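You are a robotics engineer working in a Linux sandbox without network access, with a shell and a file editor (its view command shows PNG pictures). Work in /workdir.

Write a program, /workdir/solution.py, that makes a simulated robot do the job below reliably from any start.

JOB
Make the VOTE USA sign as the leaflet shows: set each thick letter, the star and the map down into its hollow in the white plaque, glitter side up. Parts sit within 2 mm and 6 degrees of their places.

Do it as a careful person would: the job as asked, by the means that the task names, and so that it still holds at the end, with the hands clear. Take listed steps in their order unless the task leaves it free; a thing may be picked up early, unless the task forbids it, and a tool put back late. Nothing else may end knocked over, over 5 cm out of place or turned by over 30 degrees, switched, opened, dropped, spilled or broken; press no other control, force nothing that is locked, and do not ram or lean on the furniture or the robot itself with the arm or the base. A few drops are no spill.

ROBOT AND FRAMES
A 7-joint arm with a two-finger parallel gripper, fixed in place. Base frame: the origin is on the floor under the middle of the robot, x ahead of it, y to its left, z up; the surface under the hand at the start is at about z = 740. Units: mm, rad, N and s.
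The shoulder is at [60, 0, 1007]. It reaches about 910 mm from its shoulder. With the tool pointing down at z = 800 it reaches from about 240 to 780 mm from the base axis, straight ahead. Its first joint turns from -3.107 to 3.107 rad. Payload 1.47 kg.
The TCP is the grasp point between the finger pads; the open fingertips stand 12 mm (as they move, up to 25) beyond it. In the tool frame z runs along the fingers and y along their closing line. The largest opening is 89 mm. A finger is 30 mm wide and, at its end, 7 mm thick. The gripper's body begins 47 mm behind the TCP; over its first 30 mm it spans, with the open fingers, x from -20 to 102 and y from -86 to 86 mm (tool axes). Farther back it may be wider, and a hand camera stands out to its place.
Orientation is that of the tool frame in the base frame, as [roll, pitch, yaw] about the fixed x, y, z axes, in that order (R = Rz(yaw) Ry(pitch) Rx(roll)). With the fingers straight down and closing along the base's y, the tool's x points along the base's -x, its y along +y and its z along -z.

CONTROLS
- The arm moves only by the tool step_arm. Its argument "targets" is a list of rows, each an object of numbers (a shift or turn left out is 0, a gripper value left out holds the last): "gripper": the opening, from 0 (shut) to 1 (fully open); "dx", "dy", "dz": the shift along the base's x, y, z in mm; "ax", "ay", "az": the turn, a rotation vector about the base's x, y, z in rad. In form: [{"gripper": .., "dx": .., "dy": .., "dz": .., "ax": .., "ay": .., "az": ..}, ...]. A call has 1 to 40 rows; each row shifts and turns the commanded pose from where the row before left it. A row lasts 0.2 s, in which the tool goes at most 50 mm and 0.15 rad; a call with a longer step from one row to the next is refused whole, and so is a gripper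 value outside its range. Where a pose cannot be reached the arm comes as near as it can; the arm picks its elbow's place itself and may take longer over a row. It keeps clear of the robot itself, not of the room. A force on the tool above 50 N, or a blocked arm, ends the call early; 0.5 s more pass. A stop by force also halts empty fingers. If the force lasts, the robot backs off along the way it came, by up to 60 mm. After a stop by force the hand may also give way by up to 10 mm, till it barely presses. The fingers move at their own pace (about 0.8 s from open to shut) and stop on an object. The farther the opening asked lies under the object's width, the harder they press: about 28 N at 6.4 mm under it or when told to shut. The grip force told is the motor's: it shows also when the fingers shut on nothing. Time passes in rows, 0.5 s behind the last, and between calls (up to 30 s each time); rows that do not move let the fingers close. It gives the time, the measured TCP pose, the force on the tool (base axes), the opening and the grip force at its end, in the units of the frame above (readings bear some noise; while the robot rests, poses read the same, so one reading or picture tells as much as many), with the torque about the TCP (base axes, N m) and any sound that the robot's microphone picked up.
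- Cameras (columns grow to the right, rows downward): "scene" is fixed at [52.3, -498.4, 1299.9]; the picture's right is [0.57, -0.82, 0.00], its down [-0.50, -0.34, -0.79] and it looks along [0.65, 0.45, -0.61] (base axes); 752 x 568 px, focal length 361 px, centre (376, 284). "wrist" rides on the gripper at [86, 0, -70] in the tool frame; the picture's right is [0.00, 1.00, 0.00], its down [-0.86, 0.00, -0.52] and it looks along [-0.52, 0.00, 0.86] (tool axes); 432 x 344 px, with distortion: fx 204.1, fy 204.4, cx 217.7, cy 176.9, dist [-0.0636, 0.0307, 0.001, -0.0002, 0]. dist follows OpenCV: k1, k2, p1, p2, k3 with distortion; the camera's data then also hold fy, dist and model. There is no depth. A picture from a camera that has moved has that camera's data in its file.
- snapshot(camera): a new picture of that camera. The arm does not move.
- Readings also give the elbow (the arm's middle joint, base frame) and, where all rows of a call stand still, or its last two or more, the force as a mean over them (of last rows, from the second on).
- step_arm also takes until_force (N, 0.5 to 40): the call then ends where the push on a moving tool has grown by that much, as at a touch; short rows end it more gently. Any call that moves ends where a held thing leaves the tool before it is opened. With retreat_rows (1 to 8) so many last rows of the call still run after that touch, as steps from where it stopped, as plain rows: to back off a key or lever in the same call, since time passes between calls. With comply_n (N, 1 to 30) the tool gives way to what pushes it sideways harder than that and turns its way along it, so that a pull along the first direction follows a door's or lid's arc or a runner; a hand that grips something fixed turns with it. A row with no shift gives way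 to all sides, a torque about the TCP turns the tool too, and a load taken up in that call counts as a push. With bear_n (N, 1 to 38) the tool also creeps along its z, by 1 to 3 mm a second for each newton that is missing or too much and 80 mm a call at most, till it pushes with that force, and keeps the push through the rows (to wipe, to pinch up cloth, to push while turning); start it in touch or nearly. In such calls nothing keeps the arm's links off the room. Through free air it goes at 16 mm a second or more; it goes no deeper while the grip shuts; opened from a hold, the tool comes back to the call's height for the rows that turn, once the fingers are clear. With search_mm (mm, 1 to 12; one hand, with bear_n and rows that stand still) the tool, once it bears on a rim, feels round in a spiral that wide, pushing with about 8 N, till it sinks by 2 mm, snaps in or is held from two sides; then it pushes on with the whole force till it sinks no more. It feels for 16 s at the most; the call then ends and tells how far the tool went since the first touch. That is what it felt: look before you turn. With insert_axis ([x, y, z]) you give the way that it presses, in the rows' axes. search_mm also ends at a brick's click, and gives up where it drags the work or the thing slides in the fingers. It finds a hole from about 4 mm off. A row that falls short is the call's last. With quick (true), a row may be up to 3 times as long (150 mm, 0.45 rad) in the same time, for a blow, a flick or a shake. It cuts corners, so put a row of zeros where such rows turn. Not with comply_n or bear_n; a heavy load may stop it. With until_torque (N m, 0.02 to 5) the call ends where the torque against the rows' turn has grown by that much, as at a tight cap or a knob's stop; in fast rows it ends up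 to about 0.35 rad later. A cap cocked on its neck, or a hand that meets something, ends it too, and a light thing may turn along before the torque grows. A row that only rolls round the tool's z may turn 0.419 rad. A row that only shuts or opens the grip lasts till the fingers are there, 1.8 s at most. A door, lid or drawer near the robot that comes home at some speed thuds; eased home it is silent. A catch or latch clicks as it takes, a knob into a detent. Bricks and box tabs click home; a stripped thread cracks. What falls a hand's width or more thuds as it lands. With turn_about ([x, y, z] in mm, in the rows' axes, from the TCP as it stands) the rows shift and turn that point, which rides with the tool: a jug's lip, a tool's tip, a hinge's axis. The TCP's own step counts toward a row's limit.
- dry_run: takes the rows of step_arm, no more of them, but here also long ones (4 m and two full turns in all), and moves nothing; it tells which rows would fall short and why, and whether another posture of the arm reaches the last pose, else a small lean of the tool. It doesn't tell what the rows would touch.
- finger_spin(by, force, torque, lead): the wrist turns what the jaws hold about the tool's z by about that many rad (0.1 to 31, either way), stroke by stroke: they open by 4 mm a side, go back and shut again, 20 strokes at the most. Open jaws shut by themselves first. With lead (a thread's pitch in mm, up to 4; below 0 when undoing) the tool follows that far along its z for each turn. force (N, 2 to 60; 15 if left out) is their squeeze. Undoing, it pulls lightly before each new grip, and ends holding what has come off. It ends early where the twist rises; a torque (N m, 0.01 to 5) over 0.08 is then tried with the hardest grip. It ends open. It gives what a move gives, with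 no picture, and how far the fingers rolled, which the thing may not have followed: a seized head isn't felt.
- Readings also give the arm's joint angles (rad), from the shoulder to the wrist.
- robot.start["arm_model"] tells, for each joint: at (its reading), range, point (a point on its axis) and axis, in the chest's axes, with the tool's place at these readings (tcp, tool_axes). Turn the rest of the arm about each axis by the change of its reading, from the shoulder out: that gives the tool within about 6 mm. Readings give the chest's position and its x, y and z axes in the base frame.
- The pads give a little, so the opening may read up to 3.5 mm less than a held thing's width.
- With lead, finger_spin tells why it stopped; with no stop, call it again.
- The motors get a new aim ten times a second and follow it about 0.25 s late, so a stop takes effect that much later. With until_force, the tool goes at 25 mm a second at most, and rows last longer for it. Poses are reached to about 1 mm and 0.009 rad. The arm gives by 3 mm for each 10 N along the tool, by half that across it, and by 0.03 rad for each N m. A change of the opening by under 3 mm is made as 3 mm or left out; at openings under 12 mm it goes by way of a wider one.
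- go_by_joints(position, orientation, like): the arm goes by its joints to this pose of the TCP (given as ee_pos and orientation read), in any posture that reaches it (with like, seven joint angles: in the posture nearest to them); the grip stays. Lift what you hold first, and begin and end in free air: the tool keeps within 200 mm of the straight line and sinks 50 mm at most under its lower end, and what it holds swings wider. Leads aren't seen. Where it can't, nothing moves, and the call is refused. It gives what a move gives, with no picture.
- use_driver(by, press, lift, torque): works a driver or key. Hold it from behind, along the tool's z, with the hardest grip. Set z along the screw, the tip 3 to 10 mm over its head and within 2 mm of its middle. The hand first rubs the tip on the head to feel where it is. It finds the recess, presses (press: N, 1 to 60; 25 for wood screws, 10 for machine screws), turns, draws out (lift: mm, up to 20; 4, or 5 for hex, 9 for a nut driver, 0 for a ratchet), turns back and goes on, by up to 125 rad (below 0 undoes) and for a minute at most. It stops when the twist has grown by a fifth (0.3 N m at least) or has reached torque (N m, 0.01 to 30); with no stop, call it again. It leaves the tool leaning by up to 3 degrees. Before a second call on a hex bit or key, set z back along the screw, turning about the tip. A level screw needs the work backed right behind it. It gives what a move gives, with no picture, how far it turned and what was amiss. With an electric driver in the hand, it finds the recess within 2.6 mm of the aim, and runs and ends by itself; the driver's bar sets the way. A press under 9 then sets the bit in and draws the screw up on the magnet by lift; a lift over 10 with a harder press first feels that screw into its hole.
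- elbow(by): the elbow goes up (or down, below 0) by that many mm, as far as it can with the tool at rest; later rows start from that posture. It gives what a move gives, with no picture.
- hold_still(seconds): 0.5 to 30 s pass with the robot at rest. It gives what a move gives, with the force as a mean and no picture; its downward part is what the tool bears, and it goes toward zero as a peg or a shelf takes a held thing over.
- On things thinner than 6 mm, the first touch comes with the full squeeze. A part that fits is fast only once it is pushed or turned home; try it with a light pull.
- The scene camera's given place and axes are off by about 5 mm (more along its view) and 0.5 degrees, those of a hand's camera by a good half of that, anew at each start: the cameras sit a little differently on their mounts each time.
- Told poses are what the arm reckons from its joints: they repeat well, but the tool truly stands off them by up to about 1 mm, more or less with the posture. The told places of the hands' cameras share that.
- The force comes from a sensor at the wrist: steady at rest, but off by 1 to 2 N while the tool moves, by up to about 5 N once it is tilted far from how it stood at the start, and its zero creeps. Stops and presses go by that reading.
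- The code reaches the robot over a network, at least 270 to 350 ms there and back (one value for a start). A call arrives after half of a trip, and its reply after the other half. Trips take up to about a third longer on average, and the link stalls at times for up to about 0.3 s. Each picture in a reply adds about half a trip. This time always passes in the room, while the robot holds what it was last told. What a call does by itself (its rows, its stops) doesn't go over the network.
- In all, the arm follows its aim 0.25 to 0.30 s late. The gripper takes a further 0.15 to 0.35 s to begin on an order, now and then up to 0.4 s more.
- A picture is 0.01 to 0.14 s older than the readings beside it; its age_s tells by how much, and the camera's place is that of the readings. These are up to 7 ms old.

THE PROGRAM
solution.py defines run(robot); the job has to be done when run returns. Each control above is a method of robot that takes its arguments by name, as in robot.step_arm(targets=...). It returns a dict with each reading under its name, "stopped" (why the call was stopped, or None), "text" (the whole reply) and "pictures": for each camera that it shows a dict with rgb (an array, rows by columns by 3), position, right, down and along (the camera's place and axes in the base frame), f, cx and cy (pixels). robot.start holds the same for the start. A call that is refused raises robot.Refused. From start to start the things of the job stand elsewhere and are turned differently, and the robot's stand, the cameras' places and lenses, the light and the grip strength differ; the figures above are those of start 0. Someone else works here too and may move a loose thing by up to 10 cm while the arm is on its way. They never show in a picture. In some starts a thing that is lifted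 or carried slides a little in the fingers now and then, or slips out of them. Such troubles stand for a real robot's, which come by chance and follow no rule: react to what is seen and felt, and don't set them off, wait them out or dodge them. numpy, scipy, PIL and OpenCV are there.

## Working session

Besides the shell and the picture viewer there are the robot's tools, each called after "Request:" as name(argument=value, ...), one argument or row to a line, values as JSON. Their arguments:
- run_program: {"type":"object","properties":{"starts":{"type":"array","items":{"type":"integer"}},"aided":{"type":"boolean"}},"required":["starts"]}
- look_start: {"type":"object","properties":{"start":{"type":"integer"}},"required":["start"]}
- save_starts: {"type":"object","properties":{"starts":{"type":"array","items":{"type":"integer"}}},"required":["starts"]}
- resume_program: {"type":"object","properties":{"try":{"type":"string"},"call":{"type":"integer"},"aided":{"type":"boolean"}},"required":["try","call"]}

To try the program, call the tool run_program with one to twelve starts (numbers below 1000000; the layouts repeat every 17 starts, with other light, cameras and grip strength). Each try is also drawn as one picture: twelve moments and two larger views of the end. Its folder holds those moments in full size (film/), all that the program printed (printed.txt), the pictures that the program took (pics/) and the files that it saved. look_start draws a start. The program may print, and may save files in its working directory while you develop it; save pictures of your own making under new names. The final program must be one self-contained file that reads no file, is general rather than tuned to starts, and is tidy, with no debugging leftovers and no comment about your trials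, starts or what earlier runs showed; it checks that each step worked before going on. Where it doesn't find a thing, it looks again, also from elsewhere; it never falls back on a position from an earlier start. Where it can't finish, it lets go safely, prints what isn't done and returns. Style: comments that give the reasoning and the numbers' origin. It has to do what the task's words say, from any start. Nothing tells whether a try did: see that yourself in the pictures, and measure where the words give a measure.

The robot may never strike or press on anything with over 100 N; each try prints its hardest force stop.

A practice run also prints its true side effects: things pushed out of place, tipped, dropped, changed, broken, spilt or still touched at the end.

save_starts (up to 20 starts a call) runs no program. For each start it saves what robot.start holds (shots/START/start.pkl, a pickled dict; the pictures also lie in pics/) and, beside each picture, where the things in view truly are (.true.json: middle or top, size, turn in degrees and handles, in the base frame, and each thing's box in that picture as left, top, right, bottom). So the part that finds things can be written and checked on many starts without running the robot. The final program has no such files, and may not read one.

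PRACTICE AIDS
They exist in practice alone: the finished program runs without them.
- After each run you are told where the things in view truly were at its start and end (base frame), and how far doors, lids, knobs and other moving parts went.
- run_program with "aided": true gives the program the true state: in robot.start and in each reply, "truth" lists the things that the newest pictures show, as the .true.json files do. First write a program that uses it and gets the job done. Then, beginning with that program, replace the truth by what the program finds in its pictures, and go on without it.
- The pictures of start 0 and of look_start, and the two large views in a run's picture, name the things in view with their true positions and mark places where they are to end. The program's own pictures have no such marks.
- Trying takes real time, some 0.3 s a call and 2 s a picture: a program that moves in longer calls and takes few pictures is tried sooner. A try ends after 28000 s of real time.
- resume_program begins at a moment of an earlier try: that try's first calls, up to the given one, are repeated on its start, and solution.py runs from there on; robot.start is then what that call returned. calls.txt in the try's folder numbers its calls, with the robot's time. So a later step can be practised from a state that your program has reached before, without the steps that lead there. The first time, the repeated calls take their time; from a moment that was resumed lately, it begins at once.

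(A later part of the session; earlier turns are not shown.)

```bash
cd /workdir; ls; ls dev dev/src; wc -l dev/src/*; cat dev/build.sh; cat dev/src/00_head.py dev/src/10_kit.py
```

```text
__pycache__
dev
pics
runs
shots
solution.py
start0
dev:
a.png
av.pkl
b.png
build.sh
c.png
cal.pkl
data.py
e1.py
e2.py
e3.py
e4.py
e5.py
ed.py
explib.py
hand.py
lib.py
mock.py
parts1.py
parts2.py
plq.pkl
plq0.py
plq1.py
plq2.pkl
plq2.py
room.pkl
sc0.png
sc1.png
sc2.png
src
sum.sh
t1.py
t10.py
t11.py
t12.py
t13.py
t14.py
t15.py
t16.py
t1b.py
t2.py
t3.py
t4.py
t5.py
t6.py
t7.py
t8.py
t9.py
util.py
ws.png

dev/src:
00_head.py
10_kit.py
20_view.py
30_plaque.py
40_room.py
50_parts.py
60_plan.py
70_arm.py
80_job.py
99_debug.py
   18 dev/src/00_head.py
  173 dev/src/10_kit.py
  202 dev/src/20_view.py
   36 dev/src/30_plaque.py
  101 dev/src/40_room.py
   55 dev/src/50_parts.py
  222 dev/src/60_plan.py
  127 dev/src/70_arm.py
  549 dev/src/80_job.py
   64 dev/src/99_debug.py
 1547 total
cd /workdir/dev; if [ "$1" = final ]; then cat src/[0-8]*.py > ../solution.py; else cat src/*.py > ../solution.py; fi; python3 -m py_compile ../solution.py
"""Make the VOTE USA sign: set nine thick parts into their hollows in the white plaque.

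The wrist camera is first calibrated on the plaque itself, and the table, the walls and the
standing leaflet are measured, because the hand has to work close to all of them. Then, in the
leaflet's order, each part is found, gripped upright across its height, carried low to its
hollow, set down by touch and checked by eye. A part that cannot be gripped that way where it
lies is first brought to a roomy spot. Units are mm, rad and N; poses on the table are
[x, y, yaw] in the base frame.
"""
import collections
import functools
import itertools

import cv2
import numpy as np
from scipy import ndimage
from scipy.spatial.transform import Rotation


# ---------------------------------------------------------------- plane geometry


def wrap(angle):
    return (angle + np.pi) % (2 * np.pi) - np.pi


def unit(angle):
    return np.stack([np.cos(angle), np.sin(angle)], -1)


def turned(points, angle):
    """Points turned about z; a third coordinate is kept."""
    out = np.array(points, float)
    c, s = np.cos(angle), np.sin(angle)
    out[..., :2] = out[..., :2] @ np.array([[c, s], [-s, c]])
    return out


def placed(points, pose):
    """Points of a thing's own frame in the frame in which it has this pose."""
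    out = turned(points, pose[2])
    out[..., :2] += pose[:2]
    return out


def local(points, pose):
    """The reverse of placed."""
    out = np.array(points, float)
    out[..., :2] -= pose[:2]
    return turned(out, -pose[2])


def compose(pose, inner):
    return np.r_[placed(inner[:2], pose), pose[2] + inner[2]]


def relative(pose, frame):
    return np.r_[local(pose[:2], frame), wrap(pose[2] - frame[2])]


def at_height(points, z):
    points = np.asarray(points, float)
    return np.concatenate([points, np.full(points.shape[:-1] + (1,), z)], -1)


def arc(centre, radius, start, end, count=24):
    return np.asarray(centre) + radius * unit(np.radians(np.linspace(start, end, count)))


def polygon(text):
    return np.array([pair.split(",") for pair in text.split()], float)


def mirrored(text):
    """A polygon that is symmetric about x = 0, from its right half."""
    half = polygon(text)
    return np.vstack([half, half[::-1] * [-1, 1]])


def trace(loop, step):
    """Evenly spaced points on a closed loop, with the normals that point out of it."""
    ring = np.vstack([loop, loop[:1]])
    if np.sum(ring[:-1, 0] * ring[1:, 1] - ring[:-1, 1] * ring[1:, 0]) < 0:
        ring = ring[::-1]
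    run = np.r_[0, np.cumsum(np.linalg.norm(np.diff(ring, axis=0), axis=1))]

    def point(s):
        return np.stack([np.interp(s % run[-1], run, ring[:, i]) for i in (0, 1)], 1)

    s = np.arange(0, run[-1], step)
    ahead = point(s + 0.7) - point(s - 0.7)
    ahead /= np.linalg.norm(ahead, axis=1, keepdims=True)
    return point(s), np.stack([ahead[:, 1], -ahead[:, 0]], 1)


class Shape:
    """A flat outline with holes, in its own frame."""

    def __init__(self, outer, holes=()):
        self.outer, self.holes = outer, list(holes)
        self.radius = np.linalg.norm(outer, axis=1).max()

    def edge(self, step):
        """Points on all its edges, with the normals that point away from the material."""
        loops = [trace(loop, step) for loop in [self.outer] + self.holes]
        return (np.vstack([points for points, _ in loops]),
                np.vstack([loops[0][1]] + [-normals for _, normals in loops[1:]]))

    @functools.cache
    def distances(self):
        """A picture, at 1 mm, of the distance to the outer outline; zero inside."""
        return ndimage.distance_transform_edt(np.pad(Shape(self.outer).stencil(0, 1), 80) < 0.3)

    def distance(self, points, pose):
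        """How far points are from the shape, as seen from above; good up to 80 mm."""
        image = self.distances()
        at = local(points[..., :2], pose) + len(image) // 2
        return ndimage.map_coordinates(image, [at[..., 1], at[..., 0]], order=1, cval=80)

    @functools.cache
    def stencil(self, yaw, res):
        """The filled shape as a square picture about its origin, rows along y."""
        size, fine = 2 * int(self.radius / res + 2) + 1, 4
        image = np.zeros((size * fine, size * fine), np.uint8)
        loops = [(turned(loop, yaw) / res + size / 2) * fine - 0.5
                 for loop in [self.outer] + self.holes]
        cv2.fillPoly(image, [np.round(loop * 16).astype(np.int32) for loop in loops], 255, shift=4)
        return cv2.resize(image, (size, size), interpolation=cv2.INTER_AREA) / np.float32(255)


# ---------------------------------------------------------------- the kit
# All outlines were traced from calibrated close-up pictures of the plaque and the parts. A part's
# origin is the middle of its bounding box, with x to the right and y up as the sign is read.

PART_HEIGHT = 16.0
PLAQUE_HEIGHT = 18.0
HOLLOW_DEPTH = 6.0
CLEARANCE = 0.76  # between a part and the wall of its hollow


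class Part(Shape):
    def __init__(self, name, home, outer, holes=(), symmetry=1, gold=True):
        super().__init__(outer, holes)
        self.name, self.gold = name, gold
        self.home = np.r_[home, 0.0]  # its place in the plaque's frame
        self.symmetry = symmetry  # how many turns of it look and fit alike
        points, normals = trace(outer, 0.5)
        self.hollow = placed(points + CLEARANCE * normals, self.home)
        inner = ndimage.binary_erosion(self.stencil(0, 1) > 0.5, iterations=3)
        self.core = np.argwhere(inner)[:, ::-1] - len(inner) // 2  # points well inside its face


# The leaflet's steps: first VOTE, then USA, then the star and the map.
PARTS = [
    Part("V", (-98.15, 32.05), mirrored("0.6,-5.5 1.3,-4.3 9.7,19.9 19.8,19.9 4.8,-20")),
    Part("O", (-47.1, 31.85), arc((0, 0), 21.4, 0, 355, 72), [arc((0, 0), 12.1, 0, 350, 36)], 24),
    Part("T", (1.97, 32.04), mirrored("17.1,20 17.1,10.9 5.6,10.9 4.7,10 4.7,-20")),
    Part("E", (43.78, 32.12), polygon(
        "-13.9,20 -13.9,-20 13.9,-20 13.9,-11.5 -4.4,-11.5 -4.4,-4.2 12.1,-4.2 12.1,4 -4.4,4 "
        "-4.4,11.4 13.9,11.4 13.9,20")),
    Part("U", (-96.12, -32.16), mirrored(
        "1.3,-10.8 3.6,-10.2 5.6,-9.1 6.8,-7.7 7.4,-5.4 7.4,20 16.5,20 16.5,-6.1 15.8,-9.5 "
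        "14.4,-12.9 11.7,-16.1 9.3,-17.7 5.2,-19.3 1.6,-20.1")),
    Part("S", (-53.05, -32.12), polygon(
        "-8.6,19.4 -12.9,16.5 -14.6,14.4 -16.3,11 -16.1,6.1 -14.8,3.3 -11.5,-0.2 -9.6,-1.4 "
        "-5.8,-3.4 1.4,-4.5 4.2,-5.4 6.5,-6.9 7.1,-8.4 6.2,-10.2 4.6,-11.1 2.7,-11.6 -1.9,-11.6 "
        "-4.8,-11.1 -7.6,-9.2 -8.8,-6.9 -16.7,-9.1 -15.8,-13 -14.2,-15.3 -11.6,-17.6 -8.8,-19 "
        "-5.3,-20 0.4,-20.6 3.9,-20.5 9.5,-18.9 12.6,-16.8 14.5,-14.3 16.3,-9.9 16.2,-6.3 14,-2.2 "
        "11.2,0.4 9,2 6,3.2 -4.2,5.7 -6.6,7.3 -7.2,9 -5.8,10.8 -4.1,11.6 -0.9,11.8 3,11.6 6.6,10.4 "
        "8.8,7.1 16.8,9.3 16,12.7 14,15.6 11.6,17.7 8.8,19.2 2.8,20.5 -3.3,20.6"), symmetry=2),
    Part("A", (-4.1, -32.08), mirrored("5,20 22.8,-20 12.6,-20 9.4,-12.2 8.2,-11.2"),
         [polygon("0,9.6 -5.5,-3.05 5.5,-3.05")]),
    # The star alone has its origin elsewhere, at its centre of symmetry.
    Part("star", (95.0, 29.88), np.vstack(
        [turned(polygon("0.8,23.1 0,23.6 -0.8,23.1 -6.7,9.25"), k * 2 * np.pi / 5) for k in range(5)]),
        symmetry=5, gold=False),
    Part("map", (75.95, -31.97), polygon(
        "34.6,19.2 33,23.2 32,24 29.7,22.1 28.7,17.3 24.6,14.9 23.5,13 21.5,11.5 20.4,9.1 19.1,8.5 "
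        "18,9.1 17.4,11 15.4,13.9 12.1,15.3 7.7,15.9 4.6,17.4 -0.8,17.7 -12.4,17 -23.5,17.5 "
        "-28.1,18.7 -32.9,17.6 -33.5,16.8 -34.8,4.5 -32.9,-3 -30.8,-7.3 -26.6,-11.6 -19.9,-14.8 "
        "-16.5,-15.2 -12,-15.1 -7.8,-18.7 -4.7,-19 -2.6,-20.4 -1.5,-22.7 -0.4,-23.5 2.3,-23.9 "
        "3.4,-20.7 4.9,-19.1 7.6,-17.7 10.8,-17.9 14.2,-15.5 19,-14.9 20.3,-15.6 23.9,-21.4 "
        "25.9,-21.5 27.1,-20.7 26.9,-17 24.8,-12.8 24.4,-10.3 25.8,-7.4 29.8,-2.3 29.4,1.6 30,3.9 "
        "30,7.2 33.4,10.8 33.1,14"), gold=False),
]

# 260 x 134 mm, with corners of 9 mm radius.
PLAQUE_RIM = np.vstack([arc((x * 121, y * 58), 9, 90 * k, 90 * k + 90, 8)
                        for k, (x, y) in enumerate([(1, 1), (-1, 1), (-1, -1), (1, -1)])])
PLAQUE = Shape(PLAQUE_RIM, [part.hollow for part in PARTS])
```

```bash
cd /workdir; cat dev/src/20_view.py dev/src/30_plaque.py dev/src/40_room.py dev/src/50_parts.py
```

```text
# ---------------------------------------------------------------- the hand's shape (tool frame)

FINGER_WIDTH = 30.0
FINGER_END = 7.0  # thickness of a finger's last 13 mm; above that it is twice as thick
FULL_OPENING = 88.9


def fingertip(opening):
    """How far the fingertips stand beyond the TCP: they swing on links 55 mm long."""
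    sideways = 35.5 - (FULL_OPENING - opening) / 2
    return 12.0 + np.sqrt(55.0 ** 2 - sideways ** 2) - 42.0


def corners(xs, ys, zs):
    return np.array(list(itertools.product(xs, ys, zs)), float)


def finger_blocks(opening):
    """Convex blocks that cover both fingers and their links, as measured in pictures."""
    inner, tip, half = opening / 2, fingertip(opening), FINGER_WIDTH / 2
    blocks = [corners((-half, half), (inner, inner + FINGER_END), (tip, tip - 38)),
              corners((-half, half), (inner, inner + 2 * FINGER_END), (tip - 12, tip - 45)),
              np.vstack([corners((-19, 19), (inner + 2, inner + 19), (tip - 38,)),
                         corners((-19, 19), (8, inner + 50), (-52,))])]
    return blocks + [block * [1, -1, 1] for block in blocks]


# ---------------------------------------------------------------- pictures


class View:
    """One picture and the camera that took it.

    mount corrects the told camera pose: a shift (mm) and a turn (in 1/200 rad, so that both act
    alike at working distance) in the camera's own axes. hand is the tool's position, rotation and
    opening, for blanking out the fingers.
    """

    def __init__(self, picture, mount=np.zeros(6), hand=None):
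        self.rgb = np.asarray(picture["rgb"], np.float32)
        self.told = np.asarray(picture["position"], float)
        self.told_axes = np.array([picture["right"], picture["down"], picture["along"]], float).T
        self.focal = np.array([picture["f"], picture.get("fy", picture["f"])], float)
        # The told centre counts from the picture's corner, array indices from a pixel's middle.
        self.centre = np.array([picture["cx"], picture["cy"]], float) - 0.5
        self.dist = picture.get("dist", np.zeros(5))
        self.hand = hand
        self.set_mount(mount)

    def pose(self, mount):
        return (self.told + self.told_axes @ mount[:3],
                self.told_axes @ Rotation.from_rotvec(mount[3:] / 200).as_matrix())

    def set_mount(self, mount):
        self.position, self.axes = self.pose(mount)
        blind = np.zeros(self.rgb.shape[:2], np.uint8)
        if self.hand:
            position, rotation, opening = self.hand
            for block in finger_blocks(opening):
                pixels = self.project(block @ rotation.T + position, limit=np.inf)
                cv2.fillConvexPoly(blind, cv2.convexHull(np.round(pixels).astype(np.int32)), 1)
            blind[-16:] = 1  # the gripper's body
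            margin = 5 if mount.any() else 25  # before calibration the fingers' place is vague
            blind = cv2.dilate(blind, np.ones((margin, margin), np.uint8))
        self.clear = np.pad(1 - blind[2:-2, 2:-2], 2).astype(np.float32)

    def project(self, points, mount=None, limit=3.0):
        """Pixels of base-frame points; those behind or far beside the camera get -1000."""
        position, axes = (self.position, self.axes) if mount is None else self.pose(mount)
        q = (points - position) @ axes
        depth = np.maximum(q[..., 2], 1.0)
        x, y = q[..., 0] / depth, q[..., 1] / depth
        outside = (q[..., 2] < 1) | (x * x + y * y > limit)
        r2 = np.minimum(x * x + y * y, 3.0)
        k1, k2, p1, p2, k3 = self.dist
        gain = 1 + r2 * (k1 + r2 * (k2 + r2 * k3))
        bent = np.stack([x * gain + 2 * p1 * x * y + p2 * (r2 + 2 * x * x),
                         y * gain + 2 * p2 * x * y + p1 * (r2 + 2 * y * y)], -1)
        return np.where(outside[..., None], -1000.0, bent * self.focal + self.centre)

    def sees(self, pixels):
        return cv2.remap(self.clear, np.float32(pixels), None, cv2.INTER_NEAREST) > 0.5

    def whiteness(self):
        """High on white only: hollows, parts and the table each lack at least one colour."""
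        return np.log(self.rgb.min(axis=2) + 20)

    def light(self):
        """Linear red, 1 on white. The lens blurs linear light, so edges lie true only in that."""
        return (self.rgb[..., 0] / max(np.percentile(self.rgb[..., 0], 97), 1)) ** 2


def sample(image, pixels):
    return cv2.remap(image, np.float32(pixels), None, cv2.INTER_CUBIC,
                     borderMode=cv2.BORDER_REPLICATE)


class Grid:
    """A level square of base-frame points on which pictures are laid out as seen from above."""

    def __init__(self, centre, half, res, z):
        steps = np.arange(-int(half / res), int(half / res) + 1) * res
        self.xy = np.stack(np.meshgrid(centre[0] + steps, centre[1] + steps), -1)
        self.points = at_height(self.xy, z)
        self.res = res

    def rises(self, view, image, floor, blur=1.0):
        """Which way the image rises at each point, and where the view sees the grid at all.

        The vectors have length 1 on a clear edge and fade where the step is under floor, so that
        neither the light nor a glare decides how well a shape matches.
        """
        pixels = view.project(self.points)
        seen = ndimage.binary_erosion(view.sees(pixels), iterations=2)
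        flat = cv2.GaussianBlur(sample(image, pixels), (0, 0), blur)
        slope = np.stack(np.gradient(flat)[::-1], -1) * (2.5 * blur)  # a sharp step's height
        size = np.sqrt(np.sum(slope ** 2, -1, keepdims=True) + floor ** 2)
        return slope / size * seen[..., None], seen

    def match(self, rises, shape, yaws):
        """For each point, the best yaw of a shape that is higher inside, and its score up to 1.

        The score is the mean rise across the outline. By the divergence theorem that equals a sum
        over the shape's area, which makes it a single correlation per yaw.
        """
        source = -np.float32(np.gradient(rises[..., 0], axis=1) + np.gradient(rises[..., 1], axis=0))
        length = len(shape.edge(self.res)[0])
        best = np.full(source.shape, -1, np.float32)
        best_yaw = np.zeros(source.shape)
        for yaw in yaws:
            score = cv2.filter2D(source, -1, shape.stencil(yaw, self.res) / length,
                                 borderType=cv2.BORDER_CONSTANT)
            best_yaw[score > best] = yaw
            best = np.maximum(best, score)
        return best, best_yaw

    def peak(self, score, yaw):
        at = np.unravel_index(np.argmax(score), score.shape)
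        return np.r_[self.xy[at], yaw[at]], float(score[at])


def find_steps(view, image, draw, points, normals, reach):
    """Look across an outline, up to reach pixels, for the steepest fall along its normals.

    draw turns outline points into pixels. Gives the pixels found, the normals in the picture,
    the height of each step, and which points could be seen.
    """
    at = draw(points)
    along = draw(points + 0.1 * normals[:, ::-1] * [1, -1]) - at
    across = along[:, ::-1] * [1, -1] / (np.linalg.norm(along, axis=1, keepdims=True) + 1e-9)
    across *= np.sign(np.sum(across * (draw(points + 0.1 * normals) - at), 1, keepdims=True))
    offsets = np.arange(-reach - 1, reach + 1.01, 0.25)
    pixels = at[:, None] + offsets[:, None] * across[:, None]
    profile = sample(image, pixels)
    fall = profile[:, :-8] - profile[:, 8:]  # over two pixels
    rows, k = np.arange(len(at)), np.argmax(fall, 1)
    inner = np.clip(k, 1, fall.shape[1] - 2)
    before, top, after = (fall[rows, inner + i] for i in (-1, 0, 1))
    offset = offsets[inner + 4] + 0.125 * (before - after) / np.minimum(before - 2 * top + after, -1e-6)
    return at + offset[:, None] * across, across, top * (k == inner), view.sees(pixels).all(1)


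def fit_outline(shots, draw, guess, freedom, reaches, floor):
    """Fit the parameters of draw(view, points, parameters) to the edges in several pictures.

    shots lists (view, image, points, normals). freedom tells how far each parameter may stray from
    the guess at the cost of one pixel's error; steps under floor are ignored. Gives the
    parameters and, for each shot, the number of points seen and of those that lie on an edge.
    """
    # One more parameter takes up the pixels by which blur and glow swell a bright thing.
    prior, stiffness = np.r_[guess, 0.0], 1 / np.r_[freedom, 0.3] ** 2
    x = prior.copy()
    for reach in reaches:
        marks = []
        for view, image, points, normals in shots:
            found, across, step, seen = find_steps(
                view, image, lambda p: draw(view, p, x[:-1]), points, normals, reach)
            good = seen & (step > floor)
            marks.append((view, points[good], found[good], across[good], seen.sum()))

        def misses(y):
            return [np.sum((draw(view, points, y[:-1]) - found) * across, 1) + y[-1]
                    for view, points, found, across, _ in marks]

        miss = np.concatenate(misses(x))
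        slopes = np.stack([np.concatenate(misses(x + 1e-3 * nudge)) - miss
                           for nudge in np.eye(len(x))], 1) / 1e-3
        change = np.zeros(len(x))
        for _ in range(6):  # Gauss-Newton with Cauchy weights, which let wrong edges fade
            weighted = slopes.T / (1 + ((miss + slopes @ change) * 5 / reach) ** 2)
            change = -np.linalg.solve(weighted @ slopes + np.diag(stiffness),
                                      weighted @ miss + stiffness * (x - prior))
        x = x + change
    counts = [(mark[4], np.sum(abs(miss) < 0.8)) for mark, miss in zip(marks, misses(x))]
    return x[:-1], np.array(counts)


def draw_level(view, points, x):
    """For a level outline with the parameters x, y, yaw, height and perhaps the camera's mount."""
    return view.project(at_height(placed(points, x), x[3]), x[4:] if len(x) > 4 else None)


# ---------------------------------------------------------------- the plaque

WHITE_STEP = 0.1  # the least step that counts as an edge of something white


def spot_plaque(view, centre, half, top):
    """The plaque's rough pose within half of centre, and how well it matches."""
    grid = Grid(centre, half + PLAQUE.radius, 2.5, top)
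    rises, _ = grid.rises(view, view.whiteness(), 3 * WHITE_STEP)
    return grid.peak(*grid.match(rises, PLAQUE, np.radians(np.arange(0, 360, 3))))


def plaque_edge(empty):
    """The rim and the hollows of these parts."""
    return Shape(PLAQUE_RIM, [part.hollow for part in empty]).edge(2.5)


def fit_plaque(views, pose, top, empty=PARTS, reaches=(6, 3, 2, 2)):
    """The plaque's exact pose and height, and the counts of fit_outline."""
    shots = [(view, view.light(), *plaque_edge(empty)) for view in views]
    x, counts = fit_outline(shots, draw_level, np.r_[pose, top], [50, 50, 1, 1], reaches, WHITE_STEP)
    return x[:3], x[3], counts.sum(0)


def calibrate(views, pose, top, mount, reaches):
    """Fit the plaque and the wrist camera's mount together.

    Views at different yaws tell the camera's offset from the tool's axis, tilted ones its height.
    Gives the plaque's pose and height, the mount, and each view's share of matching edge.
    """
    shots = [(view, view.light(), *plaque_edge(PARTS)) for view in views]
    freedom = [100, 100, 1, 0.01] + [2] * 3 + [0.3] * 3
    x, counts = fit_outline(shots, draw_level, np.r_[pose, top, mount], freedom, reaches, WHITE_STEP)
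    return x[:3], x[3], x[4:], counts[:, 1] / np.maximum(counts[:, 0], 1)


# ---------------------------------------------------------------- the room
# Things are told in the table's frame: its origin is the front right corner, u runs to the right
# along the front edge and v to the back.

SHOULDER = np.array([60.0, 0.0, 1007.0])
TABLE_DEPTH = 500.0
WALL_GAP = 20.0  # between the table's end and the side wall
LEAFLET_SIZE = (420.0, 297.0)  # an A3 sheet ...
LEAFLET_LEAN = np.radians(27)  # ... on a stand that leans back


def line_votes(views, centre, plaque, z):
    """Points of the table's plane, away from the plaque, and the edges seen there as complex numbers
    of twice their angle. An edge in the plane falls on the same points in all views; others smear."""
    grid = Grid(centre, 750, 3, z)
    votes, count = 0, 0.5
    for view in views:
        for colour in range(3):
            rises, seen = grid.rises(view, np.log(view.rgb[..., colour] + 20), 0.08)
            votes = votes + (rises[..., 0] + 1j * rises[..., 1]) ** 2
            count = count + seen
    votes = votes / count
    keep = (abs(votes) > 0.3) & (abs(local(grid.xy, plaque)) > PLAQUE_RIM.max(0) + 25).any(-1)
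    return grid.xy[keep], votes[keep]


def best_line(xy, votes, angle, low, high):
    """The longest table edge with this normal between two offsets: its offset and its length.

    The normal points onto the table, which is bare, so other edges just beyond count against it.
    """
    agree = abs(wrap(np.angle(votes) - 2 * angle)) < 0.3
    bins = np.arange(low, max(high, low + 1) + 21)
    length, busy = (ndimage.gaussian_filter1d(np.histogram(chosen @ unit(angle), bins)[0] * 9.0, 2.5)
                    for chosen in (xy[agree], xy))  # each point stands for 9 mm2
    length = length[:-20] - 0.5 * busy[20:]
    return bins[np.argmax(length)] + 0.5, length.max()


def find_front(views, plaque, z):
    """The table's front edge, the longest line between the robot and the plaque, as a frame whose
    origin is abreast of the plaque; None if there is no such line."""
    xy, votes = line_votes(views, plaque, plaque, z)

    def line(yaw):
        back = unit(yaw + np.pi / 2)
        return best_line(xy, votes, yaw + np.pi / 2, max(SHOULDER[:2] @ back, plaque[:2] @ back - 450),
                         plaque[:2] @ back - 20)

    yaw = np.arctan2(*(plaque[:2] - SHOULDER[:2])[::-1]) - np.pi / 2
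    for spread, step in ((75, 0.5), (0.6, 0.1)):
        yaw = max(yaw + np.radians(np.arange(-spread, spread, step)), key=lambda a: line(a)[1])
    offset, length = line(yaw)
    return np.r_[turned([plaque[:2] @ unit(yaw), offset], yaw), yaw] if length > 250 else None


def find_end(views, front, plaque, z):
    """The table's frame, from the longest crosswise line right of the plaque; or None."""
    xy, votes = line_votes(views, placed([300, 200], front), plaque, z)
    depth = local(xy, front)[:, 1]
    on_table = (depth > 0) & (depth < 300)
    left = front[2] + np.pi
    origin, nearest = front[:2] @ unit(left), np.min(placed(PLAQUE_RIM, plaque) @ unit(left))
    offset, length = best_line(xy[on_table], votes[on_table], left, origin - 900, nearest - 25)
    return compose(front, [origin - offset, 0, 0]) if length > 80 else None


def leaning(points):
    """Points of the leaflet's face in the frame of the middle of its bottom edge."""
    up = points[..., 1]
    return np.stack([points[..., 0], up * np.sin(LEAFLET_LEAN), up * np.cos(LEAFLET_LEAN)], -1)


def find_leaflet(views, table, z):
    """The pose of the leaflet's bottom edge, from where its white face is outlined; or None."""
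    width, height = LEAFLET_SIZE
    face = np.array([[-width / 2, 0], [width / 2, 0], [width / 2, height], [-width / 2, height]])
    points, normals = trace(face, 25)
    lower = points[:, 1] < height / 2  # higher up it stands against the pale wall
    points, normals = points[lower], normals[lower]
    probes = leaning(np.stack([points - 5 * normals, points + 5 * normals])) + [0, 0, z]
    spots = placed(corners(np.arange(-750, -200, 5), np.arange(150, 420, 5), [0]), table)
    best, best_score = None, 0.25
    for yaw in table[2] + np.radians(np.arange(-6, 6.1, 2)):
        inside, outside = turned(probes, yaw)[:, None] + spots[:, None]
        total, count = 0, 20
        for view in views:
            image, a, b = view.whiteness(), view.project(inside), view.project(outside)
            seen = view.sees(a) & view.sees(b)
            total = total + np.sum(np.tanh((sample(image, a) - sample(image, b)) / 0.3) * seen, 1)
            count = count + seen.sum(1)
        score = total / count
        if score.max() > best_score:
            best, best_score = np.r_[spots[np.argmax(score), :2], yaw], score.max()
    if best is None:
        return None
    shots = [(view, view.light(), points, normals) for view in views]
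    return fit_outline(shots, lambda view, p, x: view.project(placed(leaning(p), x) + [0, 0, z]),
                       best, [5, 5, 0.03], (4, 2), WHITE_STEP)[0]



# ---------------------------------------------------------------- seeing parts

PART_STEP = 0.06  # the least step in face_image that counts as an edge

Sighting = collections.namedtuple("Sighting", "pose top share")


def part_contrast(view, gold):
    """An image that is high on a part's top. Ratios of colours take out the camera's colour cast.

    The star and the map are hardly more coloured than the table; they stand out by being brighter
    than their own sides and the shade round their feet.
    """
    r, g, b = np.log(view.rgb + 20).transpose(2, 0, 1)
    return r + g / 2 - b if gold else 2 * r - g


def match_parts(view, parts, centre, half, top, res):
    """For each part the grid, scores and yaws of Grid.match round this centre."""
    grid = Grid(centre, half + 40, res, top)
    rises = {gold: grid.rises(view, part_contrast(view, gold), 0.1)[0] for gold in (True, False)}
    near = np.linalg.norm(grid.xy - centre[:2], axis=-1) <= half
    matches = {}
    for part in parts:
        score, yaw = grid.match(rises[part.gold], part, np.radians(np.arange(0, 360 / part.symmetry, 6)))
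        matches[part] = score * near, yaw
    return grid, matches


def face_image(view, part, x):
    """Linear light that is 1 on the top of a part at x (see draw_level), with the sparkle cut off.

    For gold, so much blue is taken away that the grey table and the letter's sides go to zero.
    """
    light = (view.rgb / 255) ** 2.2
    image = light[..., :2].mean(-1)
    points, normals = part.edge(2.0)
    if part.gold:
        around = draw_level(view, np.vstack([points + k * normals for k in (3, 6, 9)]), x)[None]
        grey = np.median((sample(image, around) + 1e-3) / (sample(light[..., 2], around) + 1e-3))
        image = image - 1.1 * grey * light[..., 2]
    face = np.median(sample(image, draw_level(view, points - 2.5 * normals, x)[None]))
    return np.float32(np.minimum(image / max(face, 2e-3), 1.1))


def fit_part(views, part, pose, top, play=0.01, reaches=(4, 2, 1.5)):
    """Fit a part's top face. Its height may change by about play per pixel of error."""
    points, normals = part.edge(1.0)
    guess = np.r_[pose, top]
    shots = [(view, face_image(view, part, guess), points, normals) for view in views]
    turn = 0.001 if part.name == "O" else 1
    x, counts = fit_outline(shots, draw_level, guess, [20, 20, turn, play], reaches, PART_STEP)
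    return Sighting(x[:3], x[3], np.min(counts[:, 1] / np.maximum(counts[:, 0], len(points) / 2)))
```

```bash
cd /workdir; cat dev/src/60_plan.py dev/src/70_arm.py
```

```text
# ---------------------------------------------------------------- where the hand can go
# A tool pose is [x, y, z, yaw, tilt]. Yaw is the direction in which the camera stands out; tilt
# swings the fingers towards that side, so that their closing line always stays level.

MARGIN = 10.0  # kept between the hand and the walls or the leaflet
TIGHT = 5.0  # the same where a part leaves no choice
HOVER = 70.0  # TCP over the table on the way: a carried part clears seated ones by 10 mm
WRIST_TURN = 2.65  # of the last joint's 3.05 rad; nearer its stop the arm swings the elbow down
WRIST_REACH = 638.0  # shoulder to wrist, of 649 mm with the arm stretched


def tool_axes(poses):
    """Rotation matrices of tool poses."""
    ahead, up = at_height(unit(poses[..., 3]), 0), np.array([0.0, 0.0, 1.0])
    c, s = np.cos(poses[..., 4:5]), np.sin(poses[..., 4:5])
    x, z = c * ahead + s * up, s * ahead - c * up
    return np.stack([x, np.cross(z, x), z], -1)


def to_base(poses, points):
    """Tool-frame points in the base frame, for each of the poses."""
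    return poses[..., None, :3] + points @ np.swapaxes(tool_axes(poses), -1, -2)


def bearing(poses):
    return np.arctan2(poses[..., 1] - SHOULDER[1], poses[..., 0] - SHOULDER[0])


def unwound(poses):
    """The same poses with the yaw that the wrist reaches without passing its stop."""
    poses = np.array(poses, float)
    poses[..., 3] = bearing(poses) + wrap(poses[..., 3] - bearing(poses))
    return poses


def wrist_point(poses):
    """The wrist lies 247 mm behind the TCP and 76 mm off the tool's axis, towards the shoulder."""
    axis = tool_axes(poses)[..., 2]
    flange = poses[..., :3] - 247 * axis
    outward = at_height(unit(bearing(flange)), 0)
    outward = outward - axis * np.sum(outward * axis, -1, keepdims=True)
    return flange - 76 * outward / np.linalg.norm(outward, axis=-1, keepdims=True)


def reachable(poses, slack=0.0):
    stretch = np.linalg.norm(wrist_point(poses) - SHOULDER, axis=-1)
    turn = abs(poses[..., 3] - bearing(poses)) + 0.8 * abs(poses[..., 4])
    return (stretch < WRIST_REACH + 6 * slack) & (stretch > 170) & (turn < WRIST_TURN + 0.15 * slack)


# Balls that cover the hand: x, y, z and radius in the tool frame, and the share of the opening by
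# which they move along y. They are the fingers, knuckles, body, side box, camera and flange.
HAND_BALLS = np.array(
    [(0, side * 5, z, 17, side / 2) for side in (1, -1) for z in (8, -20)]
    + [(0, side * 27, -50, 21, side / 2) for side in (1, -1)]
    + [(0, side * y, z, r, 0) for side in (1, -1) for y, z, r in ((26, -72, 30), (18, -120, 38))]
    + [(-38, 0, -85, 22, 0), (-38, 0, -108, 22, 0), (86, 0, -78, 23, 0), (55, 0, -95, 22, 0)]
    + [(0, 42, -160, 16, 0), (0, -42, -160, 16, 0), (0, 0, -170, 44, 0), (0, 0, -215, 48, 0), (0, 0, -260, 52, 0)])


class Room:
    """The table's frame and height, and the leaflet's pose (None if there is none)."""

    def __init__(self, table, z, leaflet):
        self.table, self.z, self.leaflet = table, z, leaflet

    def inset(self, xy):
        """How far points lie inside the table's edges."""
        u, v = np.moveaxis(local(xy, self.table), -1, 0)
        return np.minimum(-u, np.minimum(v, TABLE_DEPTH - v))

    def gap(self, points):
        """A lower bound of the distance to the walls and the leaflet."""
        u, v, _ = np.moveaxis(local(points, self.table), -1, 0)
        door_frame = np.hypot(np.maximum(-u, 0), np.maximum(v + 20, 0))  # stands proud of the wall
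        gap = np.minimum(np.minimum(WALL_GAP - u, TABLE_DEPTH - v), door_frame)
        if self.leaflet is None:
            return gap
        # A wedge without an end on the left, where the next job's leaflet stands in the same row.
        u, v, z = np.moveaxis(local(points, self.leaflet) - [0, 0, self.z], -1, 0)
        before = z * np.sin(LEAFLET_LEAN) - v * np.cos(LEAFLET_LEAN)
        beside = u - LEAFLET_SIZE[0] / 2
        above = z - LEAFLET_SIZE[1] * np.cos(LEAFLET_LEAN)
        return np.minimum(gap, np.hypot(np.maximum(beside, 0), np.maximum(np.maximum(before, above), 0)))

    def clearance(self, poses, opening):
        """The least gap round the hand and wrist. All but the fingers also stay over the work."""
        spread = np.multiply.outer(opening, HAND_BALLS[:, 4:] * [0, 1, 0])
        centres, radii = to_base(poses, HAND_BALLS[:, :3] + spread), HAND_BALLS[:, 3]
        gaps = self.gap(centres) - radii
        over = centres[..., 4:, 2] - radii[4:] - (self.z + PLAQUE_HEIGHT)
        return np.minimum(np.minimum(gaps.min(-1), over.min(-1)), self.gap(wrist_point(poses)) - 80)

    def route(self, start, goal, opening, carrying):
        """Poses to go through from start to goal, or None.

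        If the straight way is blocked, the hand slides to a roomy spot, turns there and slides on.
        A carried part stays low and over the table, so that a slip does no harm.
        """
        here, there = self.clearance(np.array([start, goal]), opening)
        least = min(MARGIN, here, there) - 2
        if there < TIGHT - 2:
            return None

        def free(a, b):
            count = int(np.max(abs(b - a) / [8, 8, 8, 0.06, 0.06])) + 2
            poses = np.linspace(a, b, count)[1:]
            return reachable(poses, 1).all() and self.clearance(poses, opening).min() > least

        if free(start, goal):
            return [goal]
        level = max(start[2], goal[2])
        heights = [level] if carrying else [level, level + 90, max(level, self.z + 310)]
        spots = placed(corners(np.arange(-940, -50, 40), np.arange(50, 400, 40), heights), self.table)
        # A lane beside the leaflet has to be entered and left along its middle.
        mouths = turned(corners([0], np.arange(-240, 0, 40), [0]), self.table[2])
        spots = np.vstack([spots, start[:3] + mouths, goal[:3] + mouths])
        way = np.linalg.norm(spots - start[:3], axis=1) + np.linalg.norm(spots - goal[:3], axis=1)
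        spots = spots[np.argsort(way)]
        for share in ((0.5, 0.5), (0, 1)):
            turns = [start[3:] + part * (goal[3:] - start[3:]) for part in share]
            first, second = (np.c_[spots, np.tile(turn, (len(spots), 1))] for turn in turns)
            roomy = np.minimum(self.clearance(first, opening), self.clearance(second, opening)) > least
            for a, b in zip(first[roomy], second[roomy]):
                if free(start, a) and free(b, goal) and free(a, b):
                    return [a, goal] if share[0] == share[1] else [a, b, goal]
        return None

    def viewpoints(self, target, height, camera, yaw_now):
        """Tool poses at this height over the table that look down on a point, the best first.

        camera is the camera's place in the tool frame.
        """
        aside = np.vstack([[0, 0]] + [r * unit(np.arange(8) * np.pi / 4) for r in (0.2, 0.4, 0.6)])
        poses = np.array([(*offset, self.z + height, yaw, tilt) for offset in aside
                          for yaw in np.radians(np.arange(0, 360, 15)) for tilt in (0, 0.25, 0.5, 0.7)])
        axes, slant = tool_axes(poses), np.linalg.norm(poses[:, :2], axis=1)
        eye = axes @ camera
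        sight = np.c_[-poses[:, :2], -np.ones(len(poses))]
        poses[:, :2] = target[:2] + poses[:, :2] * (poses[:, 2:3] + eye[:, 2:] - target[2]) - eye[:, :2]
        poses = unwound(poses)
        # The camera looks 0.54 rad inwards; its picture is clear from 0.15 to 0.65 rad.
        x, y, z = np.einsum("ni,nij->jn", sight, axes)
        inwards = np.arctan2(-x, z)
        gap = self.clearance(poses, FULL_OPENING)
        good = reachable(poses) & (gap > MARGIN) & (inwards > 0.15) & (inwards < 0.65) & (abs(y) < 0.45 * z)
        cost = 6 * slant + 1.5 * poses[:, 4] + 0.4 * abs(poses[:, 3] - yaw_now) + 10 / np.maximum(gap, 1)
        return poses[good][np.argsort(cost[good])]


# ---------------------------------------------------------------- grips

SLACK = 5.0  # between a pad and the part on the way down
SETTING_TIPS = 7.5  # fingertips over a part's underside: they end 1.5 mm over the plaque
SHIFTING_TIPS = 3.5  # the same for a part that is only moved on the table
SETTING_TILTS = (0.0, 0.2, -0.2)  # up to 0.2 rad the pads still bear on their full width
SHIFTING_TILTS = (0.0, 0.2, -0.2, 0.35, -0.35, 0.5, 0.62, 0.75, 0.87)
DRAGGING_TILTS = (0.0, 0.2, -0.2, 0.35, -0.35, 0.5, -0.5, 0.62, 0.75, 0.87)

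# tool: the tool's pose in the part's frame, with z from the part's underside. firmness: by how many
# mm the two pads' contacts overlap along the pads; below zero only friction keeps the part from turning.
Grip = collections.namedtuple("Grip", "tool width firmness")


def pad_span(tilt, tip, depth):
    """Middle (from the TCP, along the yaw) and half length of a level cut through a pad, depth
    above its lowest corner."""
    if tilt == 0:
        return 0.0, FINGER_WIDTH / 2
    side, slope = np.sign(tilt), np.tan(abs(tilt))
    corner = tip * np.sin(tilt) - side * FINGER_WIDTH / 2 * np.cos(tilt)
    back, on = depth * slope, min(depth / slope, FINGER_WIDTH / np.cos(tilt) - depth * slope)
    return corner + side * (on - back) / 2, (on + back) / 2


@functools.cache
def grips_of(part, tilts, tips):
    """All ways in which the flat pads hold this part without wedging it out."""
    outline, normals = trace(part.outer, 0.4)
    grips = []
    for yaw in np.radians(np.arange(0, 360, 6)):
        (along, across), facing = turned(outline, -yaw).T, turned(normals, -yaw)[:, 1]
        for tilt, shift in itertools.product(tilts, (0, -4, 4, -8, 8)):
            depth = PART_HEIGHT - tips - 2.5
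            under = abs(along - shift) <= pad_span(tilt, 0, depth)[1]
            high, low = across[under].max(), across[under].min()
            one = under & (across > high - 0.4) & (facing > 0.92)
            other = under & (across < low + 0.4) & (facing < -0.92)
            if not (one.any() and other.any()):
                continue
            firmness = min(along[one].max() - along[other].min(), along[other].max() - along[one].min())
            if firmness < -4:
                continue
            tip = fingertip(high - low)
            xy = turned([shift - pad_span(tilt, tip, depth)[0], (high + low) / 2], yaw)
            z = tips + tip * np.cos(tilt) + FINGER_WIDTH / 2 * abs(np.sin(tilt))
            grips.append((*xy, z, yaw, tilt, high - low, min(firmness, 8) - 0.25 * abs(shift)))
    grips = np.array(grips)
    return Grip(grips[:, :5], grips[:, 5], grips[:, 6])


def tool_for(tool, pose, underside):
    """Base-frame tool poses from tool poses in the frame of a part."""
    poses = placed(tool, pose)
    poses[..., 2] += underside
    poses[..., 3] += pose[2]
    return unwound(poses)


def finger_gap(poses, openings, things):
    """The least level distance from the fingers to the things (shape, pose, top) that reach up to them."""
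    rim = [(x, y, z) for x in np.linspace(-15, 15, 7) for y, z in ((0, 0), (7, 0), (14, -12), (0, -12), (14, -24))]
    points = np.array(rim) + np.stack([0 * openings, openings / 2, fingertip(openings)], -1)[:, None]
    points = to_base(poses, np.concatenate([points, points * [1, -1, 1]], 1))
    gap = np.full(len(poses), 80.0)
    for shape, pose, top in things:
        near = np.linalg.norm(poses[:, :2] - pose[:2], axis=1) < shape.radius + 90
        distance = np.where(points[near, :, 2] < top + 1, shape.distance(points[near], pose), 80)
        gap[near] = np.minimum(gap[near], distance.min(1))
    return gap



# ---------------------------------------------------------------- the arm

TOUCH = 3.5  # N; the force reading is off by up to 2 N while the tool moves
COARSE = 0.75  # the arm rounds its aim to steps of 1 mm and 0.009 rad, so it may miss by this much


class Slipped(Exception):
    """The held part has left the fingers."""


class Arm:
    """Moves by tool poses. step_arm only takes steps from the last commanded pose, so that is kept."""

    def __init__(self, robot):
        self.robot, self.reading = robot, robot.start
        self.mount = np.zeros(6)
        self.lean = np.zeros(3)  # a small turn on top of the aim, see settle
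        self.gripped = None  # the opening at which a part is held
        # The last joint tells on which side of its stop the wrist is.
        self.aim = np.r_[0, 0, 0, bearing(self.position) - self.reading["joint angles"][6], 0]
        self.aim, self.aim_axes = self.pose, self.rotation
        told = robot.start["pictures"]["wrist"]["position"]
        self.camera = (np.asarray(told) - self.position) @ self.rotation

    @property
    def position(self):
        return np.array(self.reading["ee_pos"], float)

    @property
    def rotation(self):
        return Rotation.from_euler("xyz", self.reading["orientation"]).as_matrix()

    @property
    def opening(self):
        return self.reading["opening"]

    @property
    def pose(self):
        axes = self.rotation
        yaw = np.arctan2(axes[0, 1], -axes[1, 1])
        return np.r_[self.position, self.aim[3] + wrap(yaw - self.aim[3]), np.arcsin(axes[2, 0])]

    def leaning_axes(self, pose):
        return Rotation.from_rotvec(self.lean).as_matrix() @ tool_axes(pose)

    def move(self, goal, step=40.0, **options):
        """Go straight to a pose; False if the arm was stopped or fell short."""
        goal = np.array(goal, float)
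        change = goal - self.aim
        count = int(max(np.linalg.norm(change[:3]) / step, np.linalg.norm(change[3:]) / 0.13)) + 1
        rows = []
        for pose in np.linspace(self.aim, goal, count + 1)[1:]:
            axes = self.leaning_axes(pose)
            turn = Rotation.from_matrix(axes @ self.aim_axes.T).as_rotvec()
            rows.append(dict(zip(("dx", "dy", "dz", "ax", "ay", "az"),
                                 map(float, np.r_[pose[:3] - self.aim[:3], turn]))))
            self.aim, self.aim_axes = pose, axes
        rows.append({})  # the arm follows its aim late
        return all(self.take(self.robot.step_arm(targets=rows[first:first + 40], **options))
                   for first in range(0, len(rows), 40))

    def take(self, reading):
        """Take in the reply to a move; False if the arm was stopped or fell short."""
        self.reading = reading
        short = reading["stopped"] or "out of reach" in reading["text"]
        if short:  # the commanded pose is now where the tool got to
            self.aim, self.aim_axes = self.pose, self.rotation
        if self.gripped and (self.opening < self.gripped - 8 or "left the tool" in str(short)):
            raise Slipped
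        return not short

    def go(self, goal, step=40.0):
        """A long move. Left alone the elbow wanders sideways until the forearm meets the wall."""
        arrived = self.move(goal, step)
        sideways = unit(bearing(wrist_point(self.pose)) + np.pi / 2)
        if abs((self.reading["elbow"] - SHOULDER)[:2] @ sideways) > 40:
            self.take(self.robot.elbow(by=300))
        return arrived

    def lift_to(self, z):
        return self.move(np.r_[self.aim[:2], z, self.aim[3:]], step=15)

    def lower_to(self, z, step=2.0):
        """Go down gently; False if something was touched before."""
        aim = self.aim
        if self.move(np.r_[aim[:2], z, aim[3:]], step=step, until_force=TOUCH):
            return True
        # After a touch the commanded pose stays on the rows' line.
        self.aim, self.aim_axes = np.r_[aim[:2], self.position[2], aim[3:]], self.leaning_axes(aim)
        return False

    def settle(self, goal, point=None):
        """Bring x, y and yaw to the goal's, as nearly as the arm's steps allow.

        A point well beyond the TCP can be placed between the steps, by leaning the tool by a degree
        at most: one step of turn moves the underside of a held part by only 0.3 mm.
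        """
        fine = point is not None
        point = point if fine else np.zeros(3)
        for _ in range(8):
            lever = self.rotation @ point
            miss = (goal[:3] + tool_axes(goal) @ point - self.position - lever) * [1, 1, 0]
            turn = goal[3] - self.pose[3]
            turn = turn if abs(turn) > 0.0055 else 0
            if np.linalg.norm(miss) < (0.25 if fine else COARSE) and not turn:
                return
            miss += np.cross(self.lean, lever) * [1, 1, 0]  # as it would be without the lean
            if np.linalg.norm(miss) > COARSE:
                self.lean, shift = np.zeros(3), 0.8 * miss
            else:
                self.lean, shift = np.cross(lever, miss) / max(lever @ lever, 1), np.zeros(3)
            if not self.move(self.aim + np.r_[shift, turn, 0]):
                return

    def open_to(self, opening):
        self.gripped = None
        self.reading = self.robot.step_arm(targets=[{"gripper": float(min(opening / FULL_OPENING, 1))}])

    def grip(self):
        self.open_to(0)
        self.gripped = self.opening

    def look(self):
        picture = self.robot.snapshot(camera="wrist")["pictures"]["wrist"]
        return View(picture, self.mount, (self.position, self.rotation, self.opening))
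```

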